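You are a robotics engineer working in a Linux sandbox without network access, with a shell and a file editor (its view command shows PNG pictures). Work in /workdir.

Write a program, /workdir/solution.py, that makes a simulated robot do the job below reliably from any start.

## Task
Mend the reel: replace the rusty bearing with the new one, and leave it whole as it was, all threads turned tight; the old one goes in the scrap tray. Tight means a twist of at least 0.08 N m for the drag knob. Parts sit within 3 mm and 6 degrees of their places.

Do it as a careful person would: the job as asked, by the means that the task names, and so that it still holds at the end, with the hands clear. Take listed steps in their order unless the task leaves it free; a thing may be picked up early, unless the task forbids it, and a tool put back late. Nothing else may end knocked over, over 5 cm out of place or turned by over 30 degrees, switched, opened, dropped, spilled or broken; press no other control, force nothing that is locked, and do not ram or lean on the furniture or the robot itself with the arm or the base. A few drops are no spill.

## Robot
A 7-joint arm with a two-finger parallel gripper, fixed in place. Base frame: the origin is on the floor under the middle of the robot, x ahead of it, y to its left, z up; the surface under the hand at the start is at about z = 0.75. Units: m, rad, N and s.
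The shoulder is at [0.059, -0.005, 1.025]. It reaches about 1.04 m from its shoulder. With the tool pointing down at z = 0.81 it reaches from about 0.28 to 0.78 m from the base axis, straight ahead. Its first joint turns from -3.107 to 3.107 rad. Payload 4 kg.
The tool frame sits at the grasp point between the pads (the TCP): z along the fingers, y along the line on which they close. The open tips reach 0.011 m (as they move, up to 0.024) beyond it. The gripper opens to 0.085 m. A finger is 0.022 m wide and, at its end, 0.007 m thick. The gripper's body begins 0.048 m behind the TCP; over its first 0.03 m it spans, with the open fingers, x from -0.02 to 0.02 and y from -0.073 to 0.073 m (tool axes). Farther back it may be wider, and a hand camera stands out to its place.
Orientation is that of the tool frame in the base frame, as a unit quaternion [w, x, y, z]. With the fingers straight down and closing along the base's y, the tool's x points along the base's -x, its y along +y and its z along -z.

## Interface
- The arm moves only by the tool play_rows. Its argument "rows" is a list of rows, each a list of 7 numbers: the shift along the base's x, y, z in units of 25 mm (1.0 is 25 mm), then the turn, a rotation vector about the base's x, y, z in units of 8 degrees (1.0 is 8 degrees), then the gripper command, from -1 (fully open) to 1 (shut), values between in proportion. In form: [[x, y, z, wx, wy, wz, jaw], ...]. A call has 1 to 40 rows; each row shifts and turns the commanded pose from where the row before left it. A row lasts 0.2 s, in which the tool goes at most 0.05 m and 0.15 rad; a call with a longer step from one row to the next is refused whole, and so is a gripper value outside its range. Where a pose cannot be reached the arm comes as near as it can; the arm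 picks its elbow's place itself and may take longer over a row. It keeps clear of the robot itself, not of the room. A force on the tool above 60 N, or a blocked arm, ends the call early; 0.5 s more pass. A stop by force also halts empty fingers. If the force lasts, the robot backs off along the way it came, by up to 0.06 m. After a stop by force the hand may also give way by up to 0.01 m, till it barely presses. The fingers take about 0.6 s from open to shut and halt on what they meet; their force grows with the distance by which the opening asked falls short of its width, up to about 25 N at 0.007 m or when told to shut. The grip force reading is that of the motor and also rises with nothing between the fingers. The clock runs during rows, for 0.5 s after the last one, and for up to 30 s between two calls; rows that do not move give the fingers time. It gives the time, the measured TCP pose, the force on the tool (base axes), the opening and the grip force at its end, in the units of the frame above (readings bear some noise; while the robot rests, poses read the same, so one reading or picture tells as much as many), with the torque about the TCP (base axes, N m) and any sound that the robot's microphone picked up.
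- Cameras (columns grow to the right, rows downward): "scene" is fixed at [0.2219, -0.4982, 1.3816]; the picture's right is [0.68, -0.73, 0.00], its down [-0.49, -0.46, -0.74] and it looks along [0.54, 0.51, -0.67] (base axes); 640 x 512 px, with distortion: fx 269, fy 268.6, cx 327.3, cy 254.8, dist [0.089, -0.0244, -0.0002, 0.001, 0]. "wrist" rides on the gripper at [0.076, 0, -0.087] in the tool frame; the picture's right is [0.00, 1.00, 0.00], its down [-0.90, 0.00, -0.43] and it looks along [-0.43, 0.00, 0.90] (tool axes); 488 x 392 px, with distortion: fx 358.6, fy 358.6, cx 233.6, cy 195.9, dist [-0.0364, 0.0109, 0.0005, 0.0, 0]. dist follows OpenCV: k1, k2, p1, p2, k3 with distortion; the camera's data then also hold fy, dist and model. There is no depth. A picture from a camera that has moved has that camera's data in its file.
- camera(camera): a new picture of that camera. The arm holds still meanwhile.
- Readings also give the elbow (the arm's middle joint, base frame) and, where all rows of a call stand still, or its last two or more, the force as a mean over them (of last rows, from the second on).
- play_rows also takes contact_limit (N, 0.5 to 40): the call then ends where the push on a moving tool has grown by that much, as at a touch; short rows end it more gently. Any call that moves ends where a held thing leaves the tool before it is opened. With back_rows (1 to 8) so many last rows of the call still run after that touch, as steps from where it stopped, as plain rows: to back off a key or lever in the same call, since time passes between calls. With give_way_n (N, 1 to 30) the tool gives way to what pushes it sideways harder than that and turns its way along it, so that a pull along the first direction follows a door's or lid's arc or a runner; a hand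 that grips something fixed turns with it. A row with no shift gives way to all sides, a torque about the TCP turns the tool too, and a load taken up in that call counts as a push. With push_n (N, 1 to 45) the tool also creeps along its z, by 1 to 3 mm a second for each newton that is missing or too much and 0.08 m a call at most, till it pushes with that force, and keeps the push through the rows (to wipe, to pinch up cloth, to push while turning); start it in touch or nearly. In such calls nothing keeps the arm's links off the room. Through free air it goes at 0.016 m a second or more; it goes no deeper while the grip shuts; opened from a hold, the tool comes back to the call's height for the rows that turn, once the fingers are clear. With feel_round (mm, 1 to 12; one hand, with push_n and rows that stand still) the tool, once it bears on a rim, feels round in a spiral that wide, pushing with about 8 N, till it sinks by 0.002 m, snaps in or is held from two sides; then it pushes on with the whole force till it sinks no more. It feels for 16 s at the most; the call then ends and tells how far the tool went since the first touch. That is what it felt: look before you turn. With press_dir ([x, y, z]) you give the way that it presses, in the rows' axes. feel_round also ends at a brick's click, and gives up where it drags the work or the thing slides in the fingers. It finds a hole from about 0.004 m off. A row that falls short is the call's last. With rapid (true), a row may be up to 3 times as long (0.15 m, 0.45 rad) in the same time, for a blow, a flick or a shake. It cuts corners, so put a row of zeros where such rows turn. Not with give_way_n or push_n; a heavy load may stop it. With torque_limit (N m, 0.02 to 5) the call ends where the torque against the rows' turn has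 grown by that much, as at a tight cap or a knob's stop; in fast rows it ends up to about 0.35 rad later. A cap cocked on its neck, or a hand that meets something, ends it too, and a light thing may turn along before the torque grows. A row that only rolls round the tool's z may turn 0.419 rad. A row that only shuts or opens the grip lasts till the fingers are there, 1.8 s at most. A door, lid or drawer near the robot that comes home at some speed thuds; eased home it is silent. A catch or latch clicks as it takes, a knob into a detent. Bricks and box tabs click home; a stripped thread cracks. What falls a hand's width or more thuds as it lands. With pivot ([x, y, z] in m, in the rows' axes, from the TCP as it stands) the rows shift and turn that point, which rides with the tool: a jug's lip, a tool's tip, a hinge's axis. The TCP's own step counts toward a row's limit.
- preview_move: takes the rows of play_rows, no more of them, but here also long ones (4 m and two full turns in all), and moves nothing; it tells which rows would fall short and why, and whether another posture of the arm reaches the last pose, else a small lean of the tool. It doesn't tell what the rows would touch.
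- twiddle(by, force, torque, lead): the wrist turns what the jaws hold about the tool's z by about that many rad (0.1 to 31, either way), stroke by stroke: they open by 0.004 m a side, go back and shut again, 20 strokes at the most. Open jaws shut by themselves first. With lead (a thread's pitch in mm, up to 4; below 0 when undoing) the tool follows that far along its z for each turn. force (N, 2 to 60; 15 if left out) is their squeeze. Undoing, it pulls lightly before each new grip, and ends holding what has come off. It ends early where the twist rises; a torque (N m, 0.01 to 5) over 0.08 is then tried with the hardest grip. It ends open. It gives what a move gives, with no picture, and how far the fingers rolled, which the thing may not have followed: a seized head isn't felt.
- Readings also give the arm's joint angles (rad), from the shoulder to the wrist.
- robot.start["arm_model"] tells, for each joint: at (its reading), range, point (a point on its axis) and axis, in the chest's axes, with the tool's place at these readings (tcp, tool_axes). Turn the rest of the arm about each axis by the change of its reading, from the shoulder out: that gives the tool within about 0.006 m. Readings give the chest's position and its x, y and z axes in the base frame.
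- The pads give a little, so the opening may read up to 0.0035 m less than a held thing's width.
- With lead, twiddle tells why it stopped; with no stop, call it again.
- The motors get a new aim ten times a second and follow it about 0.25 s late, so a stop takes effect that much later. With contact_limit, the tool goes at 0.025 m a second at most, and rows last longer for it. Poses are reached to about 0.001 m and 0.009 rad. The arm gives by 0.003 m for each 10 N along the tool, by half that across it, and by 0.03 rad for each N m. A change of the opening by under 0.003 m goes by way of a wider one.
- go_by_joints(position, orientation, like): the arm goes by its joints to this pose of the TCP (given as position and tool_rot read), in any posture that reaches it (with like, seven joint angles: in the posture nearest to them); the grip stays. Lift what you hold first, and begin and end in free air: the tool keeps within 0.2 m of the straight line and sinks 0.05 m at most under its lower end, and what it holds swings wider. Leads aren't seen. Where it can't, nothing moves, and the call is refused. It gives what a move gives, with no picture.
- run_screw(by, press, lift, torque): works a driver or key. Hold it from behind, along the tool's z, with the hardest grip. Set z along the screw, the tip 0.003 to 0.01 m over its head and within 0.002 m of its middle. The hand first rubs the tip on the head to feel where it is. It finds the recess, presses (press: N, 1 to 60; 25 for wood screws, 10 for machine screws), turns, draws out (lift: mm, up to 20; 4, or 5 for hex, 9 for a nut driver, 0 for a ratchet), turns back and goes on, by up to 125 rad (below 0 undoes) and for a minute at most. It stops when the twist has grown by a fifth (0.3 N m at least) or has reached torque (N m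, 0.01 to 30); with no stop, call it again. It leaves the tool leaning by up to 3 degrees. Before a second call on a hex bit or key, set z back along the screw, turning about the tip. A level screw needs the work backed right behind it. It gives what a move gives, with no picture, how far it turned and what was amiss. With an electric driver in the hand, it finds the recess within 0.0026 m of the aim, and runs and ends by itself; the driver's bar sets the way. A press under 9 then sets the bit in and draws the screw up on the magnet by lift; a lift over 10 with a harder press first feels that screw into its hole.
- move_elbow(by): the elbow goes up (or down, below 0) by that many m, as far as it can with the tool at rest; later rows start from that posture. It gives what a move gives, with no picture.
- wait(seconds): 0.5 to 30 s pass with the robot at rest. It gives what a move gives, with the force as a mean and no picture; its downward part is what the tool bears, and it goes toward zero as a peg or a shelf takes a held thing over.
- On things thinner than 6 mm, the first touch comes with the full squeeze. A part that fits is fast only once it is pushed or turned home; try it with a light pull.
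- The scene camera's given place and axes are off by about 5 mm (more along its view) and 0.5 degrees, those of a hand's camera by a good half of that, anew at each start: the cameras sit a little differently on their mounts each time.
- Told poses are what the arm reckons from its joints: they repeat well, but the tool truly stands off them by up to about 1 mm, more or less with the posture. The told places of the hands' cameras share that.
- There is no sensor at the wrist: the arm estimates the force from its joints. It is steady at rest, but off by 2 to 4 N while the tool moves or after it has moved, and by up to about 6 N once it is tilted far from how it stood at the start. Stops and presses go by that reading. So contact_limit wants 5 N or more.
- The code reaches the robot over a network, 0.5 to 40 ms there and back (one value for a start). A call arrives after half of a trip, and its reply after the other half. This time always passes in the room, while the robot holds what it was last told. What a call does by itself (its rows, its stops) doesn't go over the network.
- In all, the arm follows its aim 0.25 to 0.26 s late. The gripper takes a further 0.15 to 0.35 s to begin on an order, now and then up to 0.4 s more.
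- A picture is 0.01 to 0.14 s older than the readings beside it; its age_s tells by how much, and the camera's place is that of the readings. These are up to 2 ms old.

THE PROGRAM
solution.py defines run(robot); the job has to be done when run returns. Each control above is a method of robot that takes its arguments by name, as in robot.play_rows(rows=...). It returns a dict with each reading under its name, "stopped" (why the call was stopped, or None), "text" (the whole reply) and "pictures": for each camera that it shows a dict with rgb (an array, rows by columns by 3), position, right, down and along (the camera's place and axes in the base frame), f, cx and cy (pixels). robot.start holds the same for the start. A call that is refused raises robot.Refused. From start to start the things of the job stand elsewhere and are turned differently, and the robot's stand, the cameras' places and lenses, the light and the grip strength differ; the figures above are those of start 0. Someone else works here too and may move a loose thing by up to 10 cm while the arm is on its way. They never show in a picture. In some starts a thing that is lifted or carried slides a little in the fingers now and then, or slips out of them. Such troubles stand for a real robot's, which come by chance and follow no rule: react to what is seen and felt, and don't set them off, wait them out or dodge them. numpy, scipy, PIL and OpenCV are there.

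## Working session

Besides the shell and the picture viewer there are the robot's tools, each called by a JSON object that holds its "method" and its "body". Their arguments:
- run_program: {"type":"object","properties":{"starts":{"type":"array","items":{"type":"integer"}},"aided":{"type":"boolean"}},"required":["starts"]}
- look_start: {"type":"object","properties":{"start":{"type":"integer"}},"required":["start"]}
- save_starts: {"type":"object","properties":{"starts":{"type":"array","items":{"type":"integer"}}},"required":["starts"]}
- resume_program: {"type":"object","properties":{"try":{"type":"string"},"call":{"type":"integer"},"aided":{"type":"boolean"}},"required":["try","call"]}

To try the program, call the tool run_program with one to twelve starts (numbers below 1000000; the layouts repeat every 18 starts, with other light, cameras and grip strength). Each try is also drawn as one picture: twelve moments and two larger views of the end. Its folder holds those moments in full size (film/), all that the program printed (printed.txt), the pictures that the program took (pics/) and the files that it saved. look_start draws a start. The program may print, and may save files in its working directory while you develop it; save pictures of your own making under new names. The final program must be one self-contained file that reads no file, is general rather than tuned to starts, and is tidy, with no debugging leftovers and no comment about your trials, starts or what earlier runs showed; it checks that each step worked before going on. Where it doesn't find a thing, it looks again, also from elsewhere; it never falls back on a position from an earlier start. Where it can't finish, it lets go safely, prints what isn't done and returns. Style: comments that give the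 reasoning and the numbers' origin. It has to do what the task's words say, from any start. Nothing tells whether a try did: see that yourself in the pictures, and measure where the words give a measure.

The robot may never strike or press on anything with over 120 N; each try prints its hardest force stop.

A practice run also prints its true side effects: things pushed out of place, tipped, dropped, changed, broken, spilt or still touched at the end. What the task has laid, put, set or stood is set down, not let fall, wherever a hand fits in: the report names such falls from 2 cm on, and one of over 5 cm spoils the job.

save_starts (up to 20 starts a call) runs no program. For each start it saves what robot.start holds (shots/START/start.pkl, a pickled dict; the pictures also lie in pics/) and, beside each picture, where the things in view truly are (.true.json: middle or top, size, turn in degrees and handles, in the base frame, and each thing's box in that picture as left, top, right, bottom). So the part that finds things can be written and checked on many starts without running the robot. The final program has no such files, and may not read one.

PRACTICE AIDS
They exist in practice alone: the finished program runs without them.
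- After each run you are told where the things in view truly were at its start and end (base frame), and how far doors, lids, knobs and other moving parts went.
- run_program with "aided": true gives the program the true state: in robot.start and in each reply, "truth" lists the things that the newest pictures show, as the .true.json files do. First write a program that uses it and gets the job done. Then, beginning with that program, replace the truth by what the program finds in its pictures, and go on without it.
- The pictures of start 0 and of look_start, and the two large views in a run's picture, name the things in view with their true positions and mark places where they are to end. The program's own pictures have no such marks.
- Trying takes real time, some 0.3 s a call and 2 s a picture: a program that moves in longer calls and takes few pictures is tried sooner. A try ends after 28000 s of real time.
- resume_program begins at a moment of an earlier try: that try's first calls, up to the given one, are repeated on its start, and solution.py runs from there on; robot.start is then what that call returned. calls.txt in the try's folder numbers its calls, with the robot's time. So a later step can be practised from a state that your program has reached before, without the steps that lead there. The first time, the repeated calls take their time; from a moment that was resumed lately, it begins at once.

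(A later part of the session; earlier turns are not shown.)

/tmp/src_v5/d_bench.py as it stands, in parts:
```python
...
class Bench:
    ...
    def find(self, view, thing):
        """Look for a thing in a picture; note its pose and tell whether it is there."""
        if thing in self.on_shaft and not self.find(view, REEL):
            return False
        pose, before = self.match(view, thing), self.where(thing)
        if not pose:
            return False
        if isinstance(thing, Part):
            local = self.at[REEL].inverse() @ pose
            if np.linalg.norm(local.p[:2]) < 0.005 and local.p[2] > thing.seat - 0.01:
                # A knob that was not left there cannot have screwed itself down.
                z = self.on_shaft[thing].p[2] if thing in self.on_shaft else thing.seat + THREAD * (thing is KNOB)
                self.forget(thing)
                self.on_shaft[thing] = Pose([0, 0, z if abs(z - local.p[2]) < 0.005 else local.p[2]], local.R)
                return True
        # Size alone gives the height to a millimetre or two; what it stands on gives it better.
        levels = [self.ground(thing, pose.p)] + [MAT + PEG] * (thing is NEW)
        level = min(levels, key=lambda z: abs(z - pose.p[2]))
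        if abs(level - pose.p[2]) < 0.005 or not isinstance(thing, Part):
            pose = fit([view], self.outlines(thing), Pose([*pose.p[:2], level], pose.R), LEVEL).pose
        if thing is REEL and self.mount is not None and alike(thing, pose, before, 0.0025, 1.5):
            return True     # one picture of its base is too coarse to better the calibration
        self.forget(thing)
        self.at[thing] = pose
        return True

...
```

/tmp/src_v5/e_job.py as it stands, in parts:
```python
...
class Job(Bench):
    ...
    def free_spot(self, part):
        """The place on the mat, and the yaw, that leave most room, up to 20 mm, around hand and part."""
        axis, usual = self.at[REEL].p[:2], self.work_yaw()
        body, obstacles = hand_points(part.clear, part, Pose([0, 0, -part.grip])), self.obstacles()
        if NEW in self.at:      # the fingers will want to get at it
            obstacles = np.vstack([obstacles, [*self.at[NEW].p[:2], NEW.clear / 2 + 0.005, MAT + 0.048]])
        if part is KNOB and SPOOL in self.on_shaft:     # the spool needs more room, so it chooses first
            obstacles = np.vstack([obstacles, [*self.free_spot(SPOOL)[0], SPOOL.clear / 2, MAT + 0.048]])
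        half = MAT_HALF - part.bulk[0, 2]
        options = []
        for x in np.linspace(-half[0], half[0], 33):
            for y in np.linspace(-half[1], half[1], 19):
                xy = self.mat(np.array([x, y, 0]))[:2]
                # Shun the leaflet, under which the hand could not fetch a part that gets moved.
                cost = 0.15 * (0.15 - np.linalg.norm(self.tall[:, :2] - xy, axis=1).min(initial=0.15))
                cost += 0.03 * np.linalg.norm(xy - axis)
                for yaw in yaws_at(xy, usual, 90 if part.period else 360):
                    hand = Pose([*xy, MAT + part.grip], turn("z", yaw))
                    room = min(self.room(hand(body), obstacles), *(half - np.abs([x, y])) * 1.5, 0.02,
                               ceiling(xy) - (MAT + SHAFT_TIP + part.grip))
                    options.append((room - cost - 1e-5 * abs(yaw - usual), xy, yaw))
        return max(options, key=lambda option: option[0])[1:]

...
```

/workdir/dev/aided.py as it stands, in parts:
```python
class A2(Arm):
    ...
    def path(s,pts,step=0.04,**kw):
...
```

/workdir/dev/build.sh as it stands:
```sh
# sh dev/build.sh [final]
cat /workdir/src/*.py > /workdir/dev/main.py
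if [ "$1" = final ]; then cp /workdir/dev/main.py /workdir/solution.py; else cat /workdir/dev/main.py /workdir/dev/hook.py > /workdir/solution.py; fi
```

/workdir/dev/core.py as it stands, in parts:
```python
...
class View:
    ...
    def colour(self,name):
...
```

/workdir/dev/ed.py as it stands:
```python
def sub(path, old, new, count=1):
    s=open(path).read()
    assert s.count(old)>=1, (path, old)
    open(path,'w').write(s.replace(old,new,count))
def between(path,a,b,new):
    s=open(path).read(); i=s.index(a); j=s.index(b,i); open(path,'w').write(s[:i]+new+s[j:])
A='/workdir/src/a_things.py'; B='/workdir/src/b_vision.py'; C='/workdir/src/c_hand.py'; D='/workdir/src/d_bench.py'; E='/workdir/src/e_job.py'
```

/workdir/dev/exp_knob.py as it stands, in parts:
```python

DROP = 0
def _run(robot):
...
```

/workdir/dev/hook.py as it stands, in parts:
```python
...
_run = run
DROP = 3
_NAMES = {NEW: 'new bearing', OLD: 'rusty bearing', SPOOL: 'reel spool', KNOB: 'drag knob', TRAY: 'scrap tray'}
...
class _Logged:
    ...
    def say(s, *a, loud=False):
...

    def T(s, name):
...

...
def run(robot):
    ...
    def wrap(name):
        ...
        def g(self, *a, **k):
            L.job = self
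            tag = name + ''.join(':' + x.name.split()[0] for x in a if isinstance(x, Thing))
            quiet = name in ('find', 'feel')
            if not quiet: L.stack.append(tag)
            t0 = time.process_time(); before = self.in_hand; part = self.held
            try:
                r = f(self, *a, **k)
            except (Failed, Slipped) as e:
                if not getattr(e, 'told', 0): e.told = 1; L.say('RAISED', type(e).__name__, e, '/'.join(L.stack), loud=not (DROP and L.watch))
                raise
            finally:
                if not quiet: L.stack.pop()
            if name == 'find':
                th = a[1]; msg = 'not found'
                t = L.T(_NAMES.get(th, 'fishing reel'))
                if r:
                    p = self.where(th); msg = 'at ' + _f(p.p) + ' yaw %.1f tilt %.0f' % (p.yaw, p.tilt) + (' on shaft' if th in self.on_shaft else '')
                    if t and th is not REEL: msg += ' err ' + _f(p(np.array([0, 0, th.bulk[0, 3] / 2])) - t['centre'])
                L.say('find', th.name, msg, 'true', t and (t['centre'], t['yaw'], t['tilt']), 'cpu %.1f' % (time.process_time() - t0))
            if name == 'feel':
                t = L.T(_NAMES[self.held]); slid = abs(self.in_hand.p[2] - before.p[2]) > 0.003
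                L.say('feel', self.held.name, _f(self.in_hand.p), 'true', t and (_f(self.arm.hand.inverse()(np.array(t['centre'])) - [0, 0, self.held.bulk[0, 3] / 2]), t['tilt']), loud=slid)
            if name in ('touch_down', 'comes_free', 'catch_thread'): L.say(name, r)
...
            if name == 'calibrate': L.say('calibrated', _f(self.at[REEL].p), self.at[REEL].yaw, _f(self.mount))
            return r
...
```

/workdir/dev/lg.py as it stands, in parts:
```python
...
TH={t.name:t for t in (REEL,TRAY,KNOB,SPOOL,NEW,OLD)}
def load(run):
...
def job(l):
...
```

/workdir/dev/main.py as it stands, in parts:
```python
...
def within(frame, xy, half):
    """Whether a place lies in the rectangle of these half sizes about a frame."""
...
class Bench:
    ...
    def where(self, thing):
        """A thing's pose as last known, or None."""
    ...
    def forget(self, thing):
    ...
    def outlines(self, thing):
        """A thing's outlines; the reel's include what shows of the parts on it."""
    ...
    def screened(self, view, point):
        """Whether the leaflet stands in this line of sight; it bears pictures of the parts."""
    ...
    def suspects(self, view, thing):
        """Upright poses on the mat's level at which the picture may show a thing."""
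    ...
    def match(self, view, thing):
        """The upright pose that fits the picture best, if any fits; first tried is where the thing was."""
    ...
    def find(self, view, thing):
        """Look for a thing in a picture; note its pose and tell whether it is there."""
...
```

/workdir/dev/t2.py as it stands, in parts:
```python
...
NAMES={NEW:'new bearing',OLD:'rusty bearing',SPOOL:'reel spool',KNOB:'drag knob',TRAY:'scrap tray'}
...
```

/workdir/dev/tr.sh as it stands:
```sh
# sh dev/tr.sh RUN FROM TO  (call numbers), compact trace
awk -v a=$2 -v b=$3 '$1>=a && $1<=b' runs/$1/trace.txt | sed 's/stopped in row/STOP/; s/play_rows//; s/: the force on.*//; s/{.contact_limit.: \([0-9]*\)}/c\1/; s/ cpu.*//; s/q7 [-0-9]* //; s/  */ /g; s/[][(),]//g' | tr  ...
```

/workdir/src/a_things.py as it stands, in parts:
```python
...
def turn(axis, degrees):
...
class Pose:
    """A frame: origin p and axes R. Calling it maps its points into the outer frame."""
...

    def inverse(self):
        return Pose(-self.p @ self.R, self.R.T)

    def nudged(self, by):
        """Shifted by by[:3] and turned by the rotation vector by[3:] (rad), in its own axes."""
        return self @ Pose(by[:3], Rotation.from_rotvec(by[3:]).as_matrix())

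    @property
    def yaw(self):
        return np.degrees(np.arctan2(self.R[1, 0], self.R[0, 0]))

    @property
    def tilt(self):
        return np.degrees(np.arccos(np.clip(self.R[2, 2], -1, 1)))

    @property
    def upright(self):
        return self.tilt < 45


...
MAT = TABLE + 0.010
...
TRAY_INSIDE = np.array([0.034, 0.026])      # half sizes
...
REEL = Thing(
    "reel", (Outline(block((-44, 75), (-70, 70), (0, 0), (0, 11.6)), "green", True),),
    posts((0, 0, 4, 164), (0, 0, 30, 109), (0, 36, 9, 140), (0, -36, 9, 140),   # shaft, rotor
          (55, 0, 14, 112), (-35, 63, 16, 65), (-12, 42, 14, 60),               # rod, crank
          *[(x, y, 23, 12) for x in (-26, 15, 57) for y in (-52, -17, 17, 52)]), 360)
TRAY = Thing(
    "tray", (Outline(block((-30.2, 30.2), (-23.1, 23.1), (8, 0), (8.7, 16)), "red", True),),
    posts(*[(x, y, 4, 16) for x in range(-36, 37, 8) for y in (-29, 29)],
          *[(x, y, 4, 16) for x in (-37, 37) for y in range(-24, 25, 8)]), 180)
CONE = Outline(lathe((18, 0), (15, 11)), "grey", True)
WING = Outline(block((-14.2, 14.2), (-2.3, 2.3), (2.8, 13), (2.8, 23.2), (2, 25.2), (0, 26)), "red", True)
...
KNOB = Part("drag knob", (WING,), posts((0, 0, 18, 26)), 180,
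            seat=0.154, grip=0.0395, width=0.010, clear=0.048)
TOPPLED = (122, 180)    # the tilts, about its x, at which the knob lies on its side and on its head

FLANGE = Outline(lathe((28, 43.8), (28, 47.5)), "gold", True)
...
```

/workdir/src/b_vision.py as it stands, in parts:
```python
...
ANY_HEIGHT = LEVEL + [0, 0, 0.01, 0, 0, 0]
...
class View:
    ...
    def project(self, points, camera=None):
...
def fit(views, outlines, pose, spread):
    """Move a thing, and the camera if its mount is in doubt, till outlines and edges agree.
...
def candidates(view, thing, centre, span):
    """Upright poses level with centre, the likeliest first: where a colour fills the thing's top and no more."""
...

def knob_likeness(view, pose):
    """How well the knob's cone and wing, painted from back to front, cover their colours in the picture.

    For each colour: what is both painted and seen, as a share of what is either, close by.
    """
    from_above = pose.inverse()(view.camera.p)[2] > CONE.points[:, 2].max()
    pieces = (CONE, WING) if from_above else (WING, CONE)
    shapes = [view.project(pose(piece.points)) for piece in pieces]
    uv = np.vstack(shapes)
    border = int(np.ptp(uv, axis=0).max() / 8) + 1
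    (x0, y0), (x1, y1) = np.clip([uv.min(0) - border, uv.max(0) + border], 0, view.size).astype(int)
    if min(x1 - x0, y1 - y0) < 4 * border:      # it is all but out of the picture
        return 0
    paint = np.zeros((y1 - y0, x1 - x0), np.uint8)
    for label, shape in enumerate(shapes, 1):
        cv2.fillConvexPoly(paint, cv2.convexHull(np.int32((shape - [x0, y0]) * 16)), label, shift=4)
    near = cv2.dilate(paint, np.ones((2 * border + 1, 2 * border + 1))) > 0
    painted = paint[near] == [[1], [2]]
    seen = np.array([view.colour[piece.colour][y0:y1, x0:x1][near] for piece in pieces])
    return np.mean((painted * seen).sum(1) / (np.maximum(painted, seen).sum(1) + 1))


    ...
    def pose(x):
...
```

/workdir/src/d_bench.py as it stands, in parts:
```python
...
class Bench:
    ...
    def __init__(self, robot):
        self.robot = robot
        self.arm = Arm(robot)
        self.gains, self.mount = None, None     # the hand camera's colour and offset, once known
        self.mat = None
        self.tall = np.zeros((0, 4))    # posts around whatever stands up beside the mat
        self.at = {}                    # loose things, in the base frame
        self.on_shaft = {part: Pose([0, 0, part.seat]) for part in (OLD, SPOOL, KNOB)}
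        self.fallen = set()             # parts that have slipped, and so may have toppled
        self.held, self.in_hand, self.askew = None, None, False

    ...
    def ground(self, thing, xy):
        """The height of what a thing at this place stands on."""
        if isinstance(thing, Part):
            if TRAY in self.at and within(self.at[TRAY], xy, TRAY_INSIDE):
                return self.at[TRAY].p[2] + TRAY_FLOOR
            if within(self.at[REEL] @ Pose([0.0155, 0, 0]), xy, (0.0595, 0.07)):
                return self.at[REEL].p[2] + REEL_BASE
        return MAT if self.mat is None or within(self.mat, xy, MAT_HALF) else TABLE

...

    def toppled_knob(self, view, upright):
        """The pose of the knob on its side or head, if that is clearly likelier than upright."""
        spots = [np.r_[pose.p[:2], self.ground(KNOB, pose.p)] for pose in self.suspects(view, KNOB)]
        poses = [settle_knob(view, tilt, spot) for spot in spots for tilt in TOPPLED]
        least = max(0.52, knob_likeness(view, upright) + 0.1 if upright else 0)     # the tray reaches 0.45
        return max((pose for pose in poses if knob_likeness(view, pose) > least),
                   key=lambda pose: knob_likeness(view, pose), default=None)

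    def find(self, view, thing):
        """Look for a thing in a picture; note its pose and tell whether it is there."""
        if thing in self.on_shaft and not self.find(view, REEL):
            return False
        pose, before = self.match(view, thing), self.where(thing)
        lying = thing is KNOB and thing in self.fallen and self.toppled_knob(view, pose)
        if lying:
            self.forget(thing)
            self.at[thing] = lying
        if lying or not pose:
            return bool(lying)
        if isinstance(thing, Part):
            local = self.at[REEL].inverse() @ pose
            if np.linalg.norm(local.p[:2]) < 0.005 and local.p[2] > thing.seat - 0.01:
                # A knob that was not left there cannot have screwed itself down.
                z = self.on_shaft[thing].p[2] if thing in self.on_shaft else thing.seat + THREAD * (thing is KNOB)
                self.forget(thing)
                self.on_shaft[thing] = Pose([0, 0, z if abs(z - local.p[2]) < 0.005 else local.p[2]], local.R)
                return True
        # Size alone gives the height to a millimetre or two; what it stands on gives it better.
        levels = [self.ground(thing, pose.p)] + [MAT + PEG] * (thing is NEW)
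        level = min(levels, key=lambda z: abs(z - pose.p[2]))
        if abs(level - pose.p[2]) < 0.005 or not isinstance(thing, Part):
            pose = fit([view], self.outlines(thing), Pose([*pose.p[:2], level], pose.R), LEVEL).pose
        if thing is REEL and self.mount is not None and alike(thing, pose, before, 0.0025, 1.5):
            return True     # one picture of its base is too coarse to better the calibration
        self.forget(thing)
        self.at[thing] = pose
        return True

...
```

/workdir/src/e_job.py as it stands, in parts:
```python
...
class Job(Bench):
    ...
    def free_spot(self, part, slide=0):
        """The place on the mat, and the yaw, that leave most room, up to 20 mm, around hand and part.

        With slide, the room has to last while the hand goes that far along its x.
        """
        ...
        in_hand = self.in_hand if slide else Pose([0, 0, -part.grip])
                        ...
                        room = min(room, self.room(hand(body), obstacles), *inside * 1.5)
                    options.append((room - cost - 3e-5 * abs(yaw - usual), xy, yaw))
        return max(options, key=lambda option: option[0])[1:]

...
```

```bash
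cd /workdir && grep -h "find drag" runs/036_start163/trace.txt runs/037_start162/trace.txt | cut -c1-150; sh dev/tr.sh 038_start137 14 98 "picture\|TRUE\|RAISED\|EVENT\|wait\|move:drag\|travel"
```

```text
 12 169.1 find drag knob at 514.3 -509.2 782.5 yaw -78.0 tilt 122 err -11.5 5.5 0.7 true ([0.515, -0.517, 0.775], -152.0, 122) cpu 2.0
 15 182.8 find drag knob at 511.9 -513.2 782.5 yaw 177.0 tilt 122 err -2.5 14.8 0.7 true ([0.515, -0.517, 0.775], -152.0, 122) cpu 1.7
 18 197.2 find drag knob at 521.6 -533.4 764.0 yaw 1.0 tilt 0 err 6.6 -16.4 2.0 true ([0.515, -0.517, 0.775], -152.0, 122) cpu 2.0
 12 256.5 find drag knob at 548.6 -449.3 782.5 yaw -165.0 tilt 122 err -15.3 -441.6 14.7 true ([0.561, 0.003, 0.761], 169.0, 122) cpu 1.3
 14 261.2 find drag knob not found true ([0.561, 0.003, 0.761], 169.0, 122) cpu 1.5
 16 264.0 find drag knob not found true ([0.561, 0.003, 0.761], 169.0, 122) cpu 1.8
 19 275.3 find drag knob not found true ([0.561, 0.003, 0.761], 169.0, 122) cpu 2.3
 21 285.9 find drag knob not found true ([0.561, 0.003, 0.761], 169.0, 122) cpu 0.6
 23 288.9 find drag knob at 555.0 -459.0 782.5 yaw 180.0 tilt 122 err -6.0 -451.0 14.7 true ([0.561, 0.003, 0.761], 169.0, 122) cpu 1.9
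 14 188.6 find drag knob not found true 0.511 -0.171 0.761 -104.0 122
 16 192.0 find drag knob not found true 0.511 -0.171 0.761 -104.0 122
 18 200.5 find drag knob at 522.9 -172.3 768.5 yaw -102.0 tilt 122 err 1.2 1.0 0.7 true 0.511 -0.171 0.761 -104.0 122
 20 205.5 find drag knob at 503.4 -169.1 742.5 yaw 77.0 tilt 0 err -7.6 1.9 -5.5 true 0.511 -0.171 0.761 -104.0 122
 22 214.6 find drag knob at 522.2 -172.5 768.5 yaw -102.0 tilt 122 err 0.4 0.8 0.7 true 0.511 -0.171 0.761 -104.0 122
 24 222.7 find drag knob at 521.3 -172.7 768.5 yaw -105.0 tilt 122 err -0.4 1.1 0.7 true 0.511 -0.171 0.761 -104.0 122
 27 237.5 reach_for:drag 16 c6 p 522.6 -171.5 784.4 yaw 315.1 F 0.9 -1.5 0.7 Tz 0.21 o 0.048 
 28 239.3 close_on:drag 1 p 523.8 -172.3 788.3 yaw 315.0 F -1.2 -0.8 9.2 Tz 0.24 o 0.0332 
 29 242.1 fetch:drag 11 c8 p 522.5 -171.8 803.8 yaw 315.0 F -0.2 -0.7 2.3 Tz 0.1 o 0.0332 
 31 253.0 stand_up 26 c6 p 572.3 -268.2 799.3 yaw 269.8 F 1.3 -0.9 1.1 Tz 0.19 o 0.0319 STOP 22
 32 254.2 stand_up 1 p 572.3 -268.2 799.2 yaw 269.8 F 1.6 -1.1 0.3 Tz 0.15 o 0.0319 
 33 256.0 stand_up 22 {push_n: 8} p 571.6 -275.5 795.1 yaw 269.8 F 1.9 -0.4 2.1 Tz 0.11 o 0.0288 STOP 7: the held thing left the tool; the c
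 37 261.5 find drag knob at 577.8 -263.9 778.5 yaw -126.0 tilt 122 err 0.8 0.6 0.7 true 0.568 -0.258 0.771 -126.0 122
 39 267.1 find drag knob not found true 0.568 -0.258 0.771 -126.0 122
 41 269.5 find drag knob at 578.4 -264.4 778.5 yaw -126.0 tilt 122 err 1.5 0.1 0.7 true 0.568 -0.258 0.771 -126.0 122
 43 273.1 find drag knob not found true 0.568 -0.258 0.771 -126.0 122
 45 279.2 find drag knob at 576.9 -264.1 778.5 yaw -129.0 tilt 122 err 0.3 0.8 0.7 true 0.568 -0.258 0.771 -126.0 122
 48 291.0 find drag knob at 575.8 -264.0 778.5 yaw -123.0 tilt 122 err -1.5 -0.0 0.7 true 0.568 -0.258 0.771 -126.0 122
 50 302.4 reach_for:drag 16 c6 p 575.5 -266.1 793.9 yaw 132.2 F -0.4 -0.9 1.8 Tz 0.08 o 0.0484 
 51 304.0 close_on:drag 1 p 575.4 -266.6 794.4 yaw 132.2 F 0.7 -0.5 3.7 Tz 0.07 o 0.0363 
 52 306.4 fetch:drag 9 c8 p 575.4 -266.7 809.9 yaw 132.4 F 1.3 -1.0 0.0 Tz 0.08 o 0.0363 
 54 320.1 stand_up 26 c6 p 571.2 -281.9 794.4 yaw 269.8 F -0.9 -0.2 2.2 Tz -0.08 o 0.0363 STOP 24
 55 321.4 stand_up 1 p 571.2 -281.9 794.4 yaw 269.8 F -0.4 0.0 1.3 Tz -0.06 o 0.0363 
 56 325.6 stand_up 22 {push_n: 8} p 572.8 -258.0 783.0 yaw 269.8 F -1.2 -2.7 1.6 Tz 0.04 o 0.0337 STOP 19: the held thing left the tool; the
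 60 330.8 find drag knob at 575.7 -287.2 778.5 yaw 27.0 tilt 122 err -0.3 1.0 0.7 true 0.581 -0.298 0.771 27.0 122
 62 337.0 find drag knob at 577.2 -288.0 778.5 yaw 27.0 tilt 122 err 1.2 0.2 0.7 true 0.581 -0.298 0.771 27.0 122
 64 343.0 reach_for:drag 16 c6 p 577.2 -287.7 794.1 yaw 147.1 F 0.2 -0.6 1.0 Tz 0.02 o 0.0484 
 65 344.6 close_on:drag 1 p 578.1 -288.3 798.8 yaw 146.6 F -1.5 -0.1 5.8 Tz 0.14 o 0.0328 
 66 347.3 fetch:drag 11 c8 p 577.7 -288.3 815.0 yaw 146.6 F 1.7 0.1 -0.9 Tz 0.25 o 0.0328 
 68 360.5 stand_up 26 c6 p 572.0 -269.2 798.8 yaw 269.8 F 0.7 0.9 2.2 Tz 0.11 o 0.0328 STOP 23
 69 361.7 stand_up 1 p 572.0 -269.2 798.8 yaw 269.8 F 0.8 0.9 1.7 Tz 0.09 o 0.0328 
 70 365.0 stand_up 22 {push_n: 8} p 573.3 -286.6 796.3 yaw 269.7 F 2.0 0.1 0.5 Tz 0.06 o 0.0288 STOP 14: the held thing left the tool; the c
 74 370.4 find drag knob at 569.0 -266.0 778.5 yaw 126.0 tilt 122 err -0.0 1.5 0.7 true 0.578 -0.261 0.771 125.0 122
 76 374.1 find drag knob at 569.8 -264.9 778.5 yaw 123.0 tilt 122 err 1.0 2.1 0.7 true 0.578 -0.261 0.771 125.0 122
 78 380.1 reach_for:drag 16 c6 p 570.0 -264.8 794.1 yaw 227.9 F 2.8 -0.7 0.5 Tz 0.12 o 0.0475 
 79 381.9 close_on:drag 1 p 569.6 -265.6 795.5 yaw 227.6 F 3.1 -0.5 2.0 Tz 0.09 o 0.0367 
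 80 384.3 fetch:drag 9 c8 p 569.8 -264.8 811.4 yaw 227.6 F 0.2 0.7 -1.7 Tz 0.09 o 0.0361 
 82 395.3 stand_up 26 c6 p 571.0 -269.2 797.3 yaw 269.7 F -1.1 0.1 -0.6 Tz 0.15 o 0.0361 STOP 24
 83 396.5 stand_up 1 p 571.4 -268.9 797.3 yaw 269.7 F -0.3 0.3 -0.7 Tz 0.07 o 0.0361 
 84 401.4 stand_up 22 {push_n: 8} p 573.7 -300.4 789.7 yaw 269.7 F 2.2 -0.5 5.9 Tz 0.11 o 0.0356 
 85 403.5 let_go:drag 6 p 571.6 -300.4 846.0 yaw 269.7 F 0.0 -0.4 -0.6 Tz 0.13 o 0.0475 
 86 403.5 find drag knob at 564.7 -274.6 778.5 yaw 165.0 tilt 122 err 0.5 2.1 0.7 true 0.567 -0.266 0.771 165.0 122
 86 403.5 STOOD drag knob seen tilt 122 true 122
 88 406.0 find drag knob at 565.2 -275.2 778.5 yaw 165.0 tilt 122 err 1.0 1.5 0.7 true 0.567 -0.266 0.771 165.0 122
 90 411.7 reach_for:drag 16 c6 p 563.4 -275.4 792.6 yaw 240.2 F 1.5 0.5 0.5 Tz 0.07 o 0.0475 
 91 413.4 close_on:drag 1 p 563.4 -275.3 792.9 yaw 240.2 F 1.4 -0.2 -0.1 Tz 0.06 o 0.0363 
 92 415.5 fetch:drag 8 c8 p 563.6 -274.8 807.0 yaw 240.2 F 1.7 -0.4 0.2 Tz 0.11 o 0.0363 
 94 426.3 stand_up 26 c6 p 570.5 -268.8 792.8 yaw 269.7 F -0.4 -0.3 0.5 Tz 0.04 o 0.0363 STOP 25
 95 427.6 stand_up 1 p 570.5 -268.8 792.7 yaw 269.7 F -0.1 -0.4 -0.1 Tz 0.05 o 0.0363 
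 96 432.5 stand_up 22 {push_n: 8} p 573.2 -294.5 782.5 yaw 270.4 F -0.7 7.5 9.4 Tz 0.17 o 0.0356 
 97 434.4 let_go:drag 6 p 570.9 -299.7 837.7 yaw 269.8 F 0.3 0.0 0.0 Tz 0.09 o 0.0488 
 98 434.4 find drag knob at 574.2 -298.3 760.0 yaw -174.2 tilt 0 err 0.2 0.7 0.0 true 0.574 -0.299 0.773 -174.0 0
 98 434.4 STOOD drag knob seen tilt 0 true 0
```

```bash
cd /workdir && rm -rf /tmp/src_v7 && cp -r src /tmp/src_v7 && sh dev/build.sh && cat dev/t2.py | head -30; nproc; cat > dev/t19.py <<'EOF'
import sys,glob; sys.path.insert(0,'dev')
from lg import *
from collections import Counter
from multiprocessing import Pool
# search from scratch in every picture: right / wrong / none, for the knob with its likeness
def work(d):
    L=load(d[5:]); out=[]
    for i,l in enumerate(L):
        if i<6 or l['state']['held']: continue
        for th in [TH[n] for n in sys.argv[2].split(',')]:
            b,v=job(l); was=b.where(th); b.forget(th)
            g=b.match.__globals__ if hasattr(b.match,'__globals__') else b.match.__func__.__globals__
            real=g.get('knob_likeness')
            if real: g['knob_likeness']=lambda *a: 1
            ok=b.find(v,th); p=b.where(th)
            if real: g['knob_likeness']=real
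            t=T(l,NAMES[th]); c=np.array(t['centre']) if t else was(np.array([0,0,th.bulk[0,3]/2])) if was else None
            if ok:
                e=np.linalg.norm(p(np.array([0,0,th.bulk[0,3]/2]))-c)*1000 if c is not None else 999
                out.append((d[5:],i,th.name,'right' if e<10 else 'wrong',round(float(real(v,p)),2) if real and th is KNOB else 0,np.round((p.p-b.at[REEL].p)*1000).tolist()))
            else: out.append((d[5:],i,th.name,'none',0,0))
    return out
with Pool(4) as P: R=sum(P.map(work,sorted(glob.glob(sys.argv[1]))),[])
print(Counter((r[2],r[3]) for r in R))
for r in R:
    if r[3]=='wrong' or r[3]=='right' and r[2]=='drag knob' and 0<r[4]<.4: print(r)
EOF
timeout 560 python3 dev/t19.py 'runs/030*' 'drag knob'
```

```text
import sys,time; sys.path.insert(0,'dev')
from main import *; from data import *; from mont import mont
f=lambda v: ' '.join('%5.1f'%x for x in v)
def hand(l):
    q=l['now']['tool_rot']; return Pose(l['now']['position'],Rotation.from_quat([*q[1:],q[0]]).as_matrix()@OVER)
def view(l,mount=None): return View(l['pic'],l.get('gains'),mount,hand(l),l['now']['opening'])
class R: pass
def bench(n,L):
    r=R(); r.start=L[0]['now']; b=Bench(r); m,p,Rr=pickle.load(open('dev/mounts.pkl','rb'))[n]; b.mount=m; b.at[REEL]=Pose(p,Rr); return b
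NAMES={NEW:'new bearing',OLD:'rusty bearing',SPOOL:'reel spool',KNOB:'drag knob',TRAY:'scrap tray'}
def true(l,th):
    t=T(l,NAMES[th]); return None if t is None else np.r_[t['centre'][:2],t['centre'][2]-th.bulk[0,3]/2]
if __name__=='__main__':
  ims=[]
  for n,L in logs('runs/01[23]*'):
    b=bench(n,L); V=[view(l,b.mount) for l in L if l['tag'] in('overview','calib')]; t=time.process_time(); b.chart(V); k=b.at[REEL]
    off=k.p-np.r_[T(L[0],'drag knob')['centre'][:2],.76]
    out=f"{n} {time.process_time()-t:.1f}s mat {f((b.mat.p-k.p)[:2]*1000)} {b.mat.yaw:.0f} tall {len(b.tall)} ymax {((b.tall[:,1]-k.p[1])*1000)[b.tall[:,1]<k.p[1]-.1].max():.0f}"
    for th in(TRAY,NEW):
        out+=' | '+th.name
        for v in V:
            b.at.pop(th,None); out+=' %.0f'%(np.linalg.norm(b.at[th].p-true(L[0],th)-off)*1000) if b.find(v,th) else ' -'
    print(out)
    out='    base only:'
    for v in V[1:]: r=fit([v],REEL.outlines,k,LEVEL); out+=' |'+f((r.pose.p-k.p)[:2]*1000)+' %.2f'%r.support[0]
    out+='  new:'
    for l in L:
        if l['tag'] in('look new bearing','at new bearing'):
            b.at.pop(NEW,None); v=view(l,b.mount); ok=b.find(v,NEW); out+=' |'+f((b.at[NEW].p-true(l,NEW)-off)*1000)+' z%.1f'%((fit([v],NEW.outlines,b.at[NEW],ANY_HEIGHT).pose.p[2]-.768)*1000) if ok else ' | -'
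    print(out)
2
Counter({('drag knob', 'right'): 118, ('drag knob', 'wrong'): 38, ('drag knob', 'none'): 24})
('030_start150', 10, 'drag knob', 'wrong', 0.2, [-37.0, -147.0, 0.0])
('030_start150', 14, 'drag knob', 'wrong', 0.25, [-49.0, -91.0, 6.0])
('030_start150', 22, 'drag knob', 'wrong', 0.32, [-20.0, -6.0, 149.0])
('030_start150', 27, 'drag knob', 'wrong', 0.26, [-54.0, -103.0, 4.0])
('030_start151', 10, 'drag knob', 'wrong', 0.27, [-41.0, -23.0, 142.0])
('030_start151', 14, 'drag knob', 'wrong', 0.34, [-19.0, -8.0, 155.0])
('030_start151', 17, 'drag knob', 'wrong', 0.2, [-65.0, -149.0, 4.0])
('030_start151', 22, 'drag knob', 'wrong', 0.33, [-20.0, -9.0, 152.0])
('030_start151', 27, 'drag knob', 'wrong', 0.28, [-41.0, -23.0, 142.0])
('030_start152', 10, 'drag knob', 'wrong', 0.34, [-73.0, -93.0, 6.0])
('030_start152', 14, 'drag knob', 'wrong', 0.41, [-19.0, -8.0, 152.0])
('030_start152', 22, 'drag knob', 'wrong', 0.41, [-18.0, -8.0, 153.0])
('030_start152', 27, 'drag knob', 'wrong', 0.26, [-39.0, -23.0, 142.0])
('030_start153', 17, 'drag knob', 'wrong', 0.2, [-65.0, -155.0, 10.0])
('030_start154', 10, 'drag knob', 'wrong', 0.25, [-40.0, -22.0, 144.0])
('030_start154', 14, 'drag knob', 'wrong', 0.39, [-20.0, -9.0, 152.0])
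('030_start154', 17, 'drag knob', 'wrong', 0.19, [-66.0, -159.0, 4.0])
('030_start154', 22, 'drag knob', 'wrong', 0.37, [-18.0, -6.0, 152.0])
('030_start154', 27, 'drag knob', 'wrong', 0.27, [-39.0, -24.0, 143.0])
('030_start155', 19, 'drag knob', 'wrong', 0.24, [-11.0, 167.0, 19.0])
('030_start156', 10, 'drag knob', 'wrong', 0.34, [-77.0, -94.0, 0.0])
('030_start156', 14, 'drag knob', 'wrong', 0.21, [-51.0, -157.0, 4.0])
('030_start156', 17, 'drag knob', 'wrong', 0.2, [-68.0, -159.0, 4.0])
('030_start156', 22, 'drag knob', 'wrong', 0.42, [-17.0, -6.0, 153.0])
('030_start156', 27, 'drag knob', 'wrong', 0.27, [-39.0, -23.0, 141.0])
('030_start157', 10, 'drag knob', 'wrong', 0.26, [-40.0, -22.0, 141.0])
('030_start157', 14, 'drag knob', 'wrong', 0.34, [-19.0, -7.0, 153.0])
('030_start157', 22, 'drag knob', 'wrong', 0.35, [-18.0, -6.0, 153.0])
('030_start157', 27, 'drag knob', 'wrong', 0.27, [-39.0, -24.0, 141.0])
('030_start158', 10, 'drag knob', 'wrong', 0.2, [-38.0, -147.0, 0.0])
('030_start158', 14, 'drag knob', 'wrong', 0.25, [-67.0, -91.0, 5.0])
('030_start158', 22, 'drag knob', 'wrong', 0.31, [-20.0, -3.0, 152.0])
('030_start158', 27, 'drag knob', 'wrong', 0.29, [-40.0, -20.0, 140.0])
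('030_start160', 10, 'drag knob', 'wrong', 0.28, [-40.0, -24.0, 141.0])
('030_start160', 14, 'drag knob', 'wrong', 0.37, [-19.0, -7.0, 152.0])
('030_start160', 17, 'drag knob', 'wrong', 0.19, [-66.0, -160.0, 4.0])
('030_start160', 23, 'drag knob', 'wrong', 0.37, [-20.0, -7.0, 152.0])
('030_start160', 28, 'drag knob', 'wrong', 0.28, [-40.0, -23.0, 142.0])
```

```bash
cd /workdir && python3 - <<'EOF'
s=open('dev/t19.py').read()
s=s[:s.index("for r in R:\n")]+'''
for k in ('right','wrong'): print(k, np.sort([r[4] for r in R if r[3]==k])[[*range(25)] if k=='right' else slice(-15,None)])
for r in sorted([r for r in R if r[3]=='right'],key=lambda r:r[4])[:8]+sorted([r for r in R if r[3]=='wrong'],key=lambda r:-r[4])[:6]: print(r)
'''
open('dev/t19.py','w').write(s.replace('Pool(4)','Pool(2)'))
EOF
timeout 570 python3 dev/t19.py 'runs/02[09]*' 'drag knob'
```

```text
Counter({('drag knob', 'right'): 273, ('drag knob', 'none'): 104, ('drag knob', 'wrong'): 14})
right [0.58 0.58 0.63 0.64 0.64 0.65 0.65 0.65 0.65 0.65 0.66 0.67 0.67 0.68
 0.68 0.68 0.68 0.69 0.69 0.69 0.69 0.69 0.7  0.7  0.7 ]
wrong [0.2  0.2  0.2  0.26 0.27 0.28 0.28 0.28 0.35 0.35 0.36 0.37 0.38 0.43]
('020_start115', 32, 'drag knob', 'right', 0.58, [0.0, 0.0, 160.0])
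('029_start147', 34, 'drag knob', 'right', 0.58, [0.0, 0.0, 160.0])
('029_start145', 32, 'drag knob', 'right', 0.63, [0.0, 0.0, 160.0])
('029_start135', 14, 'drag knob', 'right', 0.64, [-91.0, -64.0, 0.0])
('029_start146', 32, 'drag knob', 'right', 0.64, [0.0, 0.0, 160.0])
('020_start114', 6, 'drag knob', 'right', 0.65, [0.0, 0.0, 160.0])
('029_start135', 6, 'drag knob', 'right', 0.65, [0.0, 0.0, 160.0])
('029_start135', 29, 'drag knob', 'right', 0.65, [-90.0, -63.0, 0.0])
('020_start118', 22, 'drag knob', 'wrong', 0.43, [-37.0, -104.0, 6.0])
('020_start118', 14, 'drag knob', 'wrong', 0.38, [-39.0, -107.0, 0.0])
('020_start117', 22, 'drag knob', 'wrong', 0.37, [-19.0, -8.0, 152.0])
('020_start114', 14, 'drag knob', 'wrong', 0.36, [-18.0, -5.0, 154.0])
('020_start114', 22, 'drag knob', 'wrong', 0.35, [-19.0, -5.0, 154.0])
('020_start117', 14, 'drag knob', 'wrong', 0.35, [-20.0, -8.0, 153.0])
```

```bash
cd /workdir && cp /tmp/src_v5/e_job.py src/e_job.py && python3 - <<'EOF'
import sys; sys.path.insert(0,'dev')
from ed import *
sub(E,"room - cost - 1e-5 * abs(yaw - usual)","room - cost - 3e-5 * abs(yaw - usual)")
sub(A,'''
    @property
    def tilt(self):
        return np.degrees(np.arccos(np.clip(self.R[2, 2], -1, 1)))

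    @property
    def upright(self):
        return self.tilt < 45
''','')
sub(A,'''TOPPLED = (122, 180)    # the tilts, about its x, at which the knob lies on its side and on its head
''','')
s=open(B).read(); i=s.index('def knob_likeness(')
open(B,'w').write(s[:i]+'''def knob_likeness(view, pose):
    """How well the knob's cone and wing cover their colours in the picture, from 0 to 1.

    For each colour: what is both painted and seen, as a share of what is either, close by.
    """
    shapes = [view.project(pose(piece.points)) for piece in (CONE, WING)]
    paint = np.zeros(view.size[::-1], np.uint8)
    for label, shape in enumerate(shapes, 1):
        cv2.fillConvexPoly(paint, cv2.convexHull(np.int32(shape * 16)), label, shift=4)
    border = int(np.ptp(np.vstack(shapes), axis=0).max() / 8) + 1
    near = cv2.dilate(paint, np.ones((2 * border + 1, 2 * border + 1))) > 0
    painted = paint[near] == [[1], [2]]
    seen = np.array([view.colour[piece.colour][near] for piece in (CONE, WING)])
    return np.mean((painted * seen).sum(1) / (np.maximum(painted, seen).sum(1) + 1))
''')
sub(D,'''        self.fallen = set()             # parts that have slipped, and so may have toppled
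''','')
between(D,"    def toppled_knob(self","    def find(self",'')
between(D,"        lying = thing is KNOB","        if isinstance(thing, Part):\n            local",'''        if not pose:
            return False
''')
EOF
diff /tmp/src_v5/d_bench.py src/d_bench.py; grep -n "def obstacles" -A10 /tmp/src_v5/d_bench.py; grep -n "tilt" /tmp/src_v5/*.py
```

```text
89,90c89
<                     legs = [dict(xy=p[:2], yaw=p[2], z=h, pitch=0, opening=opening)
<                             for p, h in zip(way, height)]
---
>                     legs = [dict(xy=p[:2], yaw=p[2], z=h, opening=opening) for p, h in zip(way, height)]
135,136c134,135
<         if KNOB in self.on_shaft:
<             extra.append(lifted(CONE, self.on_shaft[KNOB].p[2]))
---
>         if KNOB in self.on_shaft:       # its cone shows against the spool
>             extra.append(lifted(CONE._replace(colour="gold", inside=False), self.on_shaft[KNOB].p[2]))
151a151,162
>     def suspects(self, view, thing):
>         """Upright poses on the mat's level at which the picture may show a thing."""
>         depth = view.camera.p[2] - MAT
>         poses = candidates(view, thing, view.camera(np.array([0, 0, -depth / view.camera.R[2, 2]])), depth)
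>         if isinstance(thing, Part):
>             poses = [pose for pose in poses if within(self.at[REEL], pose.p, 0.33) and not self.screened(view, pose.p)]
>             if TRAY in self.at:     # its rim passes for many a wing
>                 poses.sort(key=lambda pose: within(self.at[TRAY], pose.p, TRAY_INSIDE + 0.015))
>         elif thing is REEL and self.mount is not None:  # its bare base has no front or back
>             poses = [pose for pose in poses if pose.R[:, 0] @ self.at[REEL].R[:, 0] > 0]
>         return poses[:8]
> 
153c164
<         """The pose that fits the picture best, if any fits; first tried is where the thing was."""
---
>         """The upright pose that fits the picture best, if any fits; first tried is where the thing was."""
158c169
<         fits = [fit([view], outlines, before, ANY_HEIGHT)] if before else []
---
>         fits = [fit([view], outlines, before, ANY_HEIGHT)] if before and before.upright else []
160,162c171
<             depth = view.camera.p[2] - MAT
<             centre = view.camera(np.array([0, 0, -depth / view.camera.R[2, 2]]))
<             starts = candidates(view, thing, centre, depth)
---
>             starts = self.suspects(view, thing)
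164,169c173,175
<                 starts = [start for start in starts
<                           if within(self.at[REEL], start.p, 0.33) and not self.screened(view, start.p)]
<                 starts += [self.at[REEL] @ Pose([0, 0, thing.seat], turn("z", yaw))
<                            for yaw in range(0, max(thing.period, 1), 30)]
<             elif thing is REEL and self.mount is not None:  # its bare base has no front or back
<                 starts = [start for start in starts if start.R[:, 0] @ before.R[:, 0] > 0]
---
>                 seat = self.at[REEL] @ Pose([0, 0, thing.seat])
>                 starts += [seat @ Pose([0, 0, 0], turn("z", yaw)) for yaw in range(0, max(thing.period, 1), 30)]
>                 starts += candidates(view, thing, seat.p, 0.06)[:1]     # it may have slipped onto the reel
171c177,178
<         fits = [result for result in fits if plain(result) > 0]
---
>         fits = [result for result in fits if plain(result) > 0
>                 and (thing is not KNOB or knob_likeness(view, result.pose) > 0.3)]  # a wing has a cone under it
250c257
<         hints = [pose.p[:2] for pose in candidates(scene, REEL, (0.4, 0), 0.7)[:1]]
---
>         hints = [pose.p[:2] for pose in candidates(scene, REEL, (0.4, 0, MAT), 0.7)[:1]]
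43:    def obstacles(self, without=None):
44-        found = [self.tall]
45-        for thing in {*self.at, *self.on_shaft} - {without}:
46-            pose, (x, y, radius, height) = self.where(thing), thing.bulk.T
47-            middle = pose(np.c_[x, y, height / 2])
48-            sin, cos = np.sin(np.radians(pose.tilt)), abs(pose.R[2, 2])
49-            found.append(np.c_[middle[:, :2], radius + sin * height / 4,
50-                               middle[:, 2] + cos * height / 2 + sin * radius])
51-        return np.vstack(found)
52-
53-    def body(self, opening):
/tmp/src_v5/a_things.py:65:    def tilt(self):
/tmp/src_v5/d_bench.py:48:            sin, cos = np.sin(np.radians(pose.tilt)), abs(pose.R[2, 2])
```

```bash
cd /workdir && python3 - <<'EOF'
import sys; sys.path.insert(0,'dev')
from ed import *
between(D,"            middle = pose(np.c_[x, y, height / 2])","        return np.vstack(found)",'''            found.append(np.insert(pose(np.c_[x, y, height]), 2, radius, axis=1))
''')
between(D,"    def suspects(self","    def find(self",'''    def suspects(self, view, thing):
        """Rough poses at which the picture may show a loose thing."""
        depth = view.camera.p[2] - MAT
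        poses = candidates(view, thing, view.camera(np.array([0, 0, -depth / view.camera.R[2, 2]])), depth)
        if thing is REEL and self.mount is not None:    # its bare base has no front or back
            poses = [pose for pose in poses if pose.R[:, 0] @ self.at[REEL].R[:, 0] > 0]
        if not isinstance(thing, Part):
            return poses[:8]
        poses = [pose for pose in poses if within(self.at[REEL], pose.p, 0.33) and not self.screened(view, pose.p)]
        if TRAY in self.at:     # its rim passes for many a wing
            poses.sort(key=lambda pose: within(self.at[TRAY], pose.p, TRAY_INSIDE + 0.015))
        return poses[:8] + candidates(view, thing, self.at[REEL].p + [0, 0, thing.seat], 0.06)[:1]    # or on the reel

    def match(self, view, thing):
        """The pose that fits the picture best, if any fits: where the thing was, on the shaft, or anywhere."""
        def fits(starts):
            results = [fit([view], self.outlines(thing), start, ANY_HEIGHT) for start in starts]
            return [result for result in results if plain(result) > 0]

        def plain(result):      # the reel hides half of its base, and the hand may hide the rest of it
            return result.support[0] - 0.3 if thing is REEL else min(result.support[0], result.support.mean()) - 0.5

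        before = self.where(thing)
        found = fits([before] if before else [])
        if not found or plain(found[0]) < 0.15:
            if isinstance(thing, Part):
                found += fits(self.at[REEL] @ Pose([0, 0, thing.seat], turn("z", yaw))
                              for yaw in range(0, max(thing.period, 1), 30))
            # Other red things may fit the wing's outline, but they have no cone under them.
            found += [result for result in fits(self.suspects(view, thing))
                      if thing is not KNOB or knob_likeness(view, result.pose) > 0.45]
        return max(found, key=lambda result: result.support.sum()).pose if found else None

''')
s=open('dev/t19.py').read()
s=s[:s.index("for k in ('right','wrong')")].replace("            if real: g['knob_likeness']=lambda *a: 1\n","")+'''
for r in [r for r in R if r[3]=='wrong'][:30]: print(r)
'''
open('dev/t19.py','w').write(s)
H='dev/hook.py'
sub(H,"' yaw %.1f tilt %.0f' % (p.yaw, p.tilt)","' yaw %.1f' % p.yaw")
sub(H,"""            if name == 'stand_up': t = L.T(_NAMES[part]); L.say('STOOD', part.name, 'seen tilt %.0f' % self.where(part).tilt, 'true', t and t['tilt'], loud=True)
""","")
sub(H,"DROP = 3","DROP = 0")
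EOF
sh dev/build.sh; timeout 570 python3 dev/t19.py 'runs/030_start15[0-5]' 'drag knob,spool,new bearing,old bearing,tray'
```

```text
Counter({('old bearing', 'none'): 71, ('new bearing', 'none'): 63, ('spool', 'none'): 60, ('drag knob', 'right'): 59, ('tray', 'none'): 56, ('tray', 'right'): 34, ('drag knob', 'none'): 31, ('spool', 'right'): 30, ('new bearing', 'right'): 27, ('old bearing', 'right'): 19})
```

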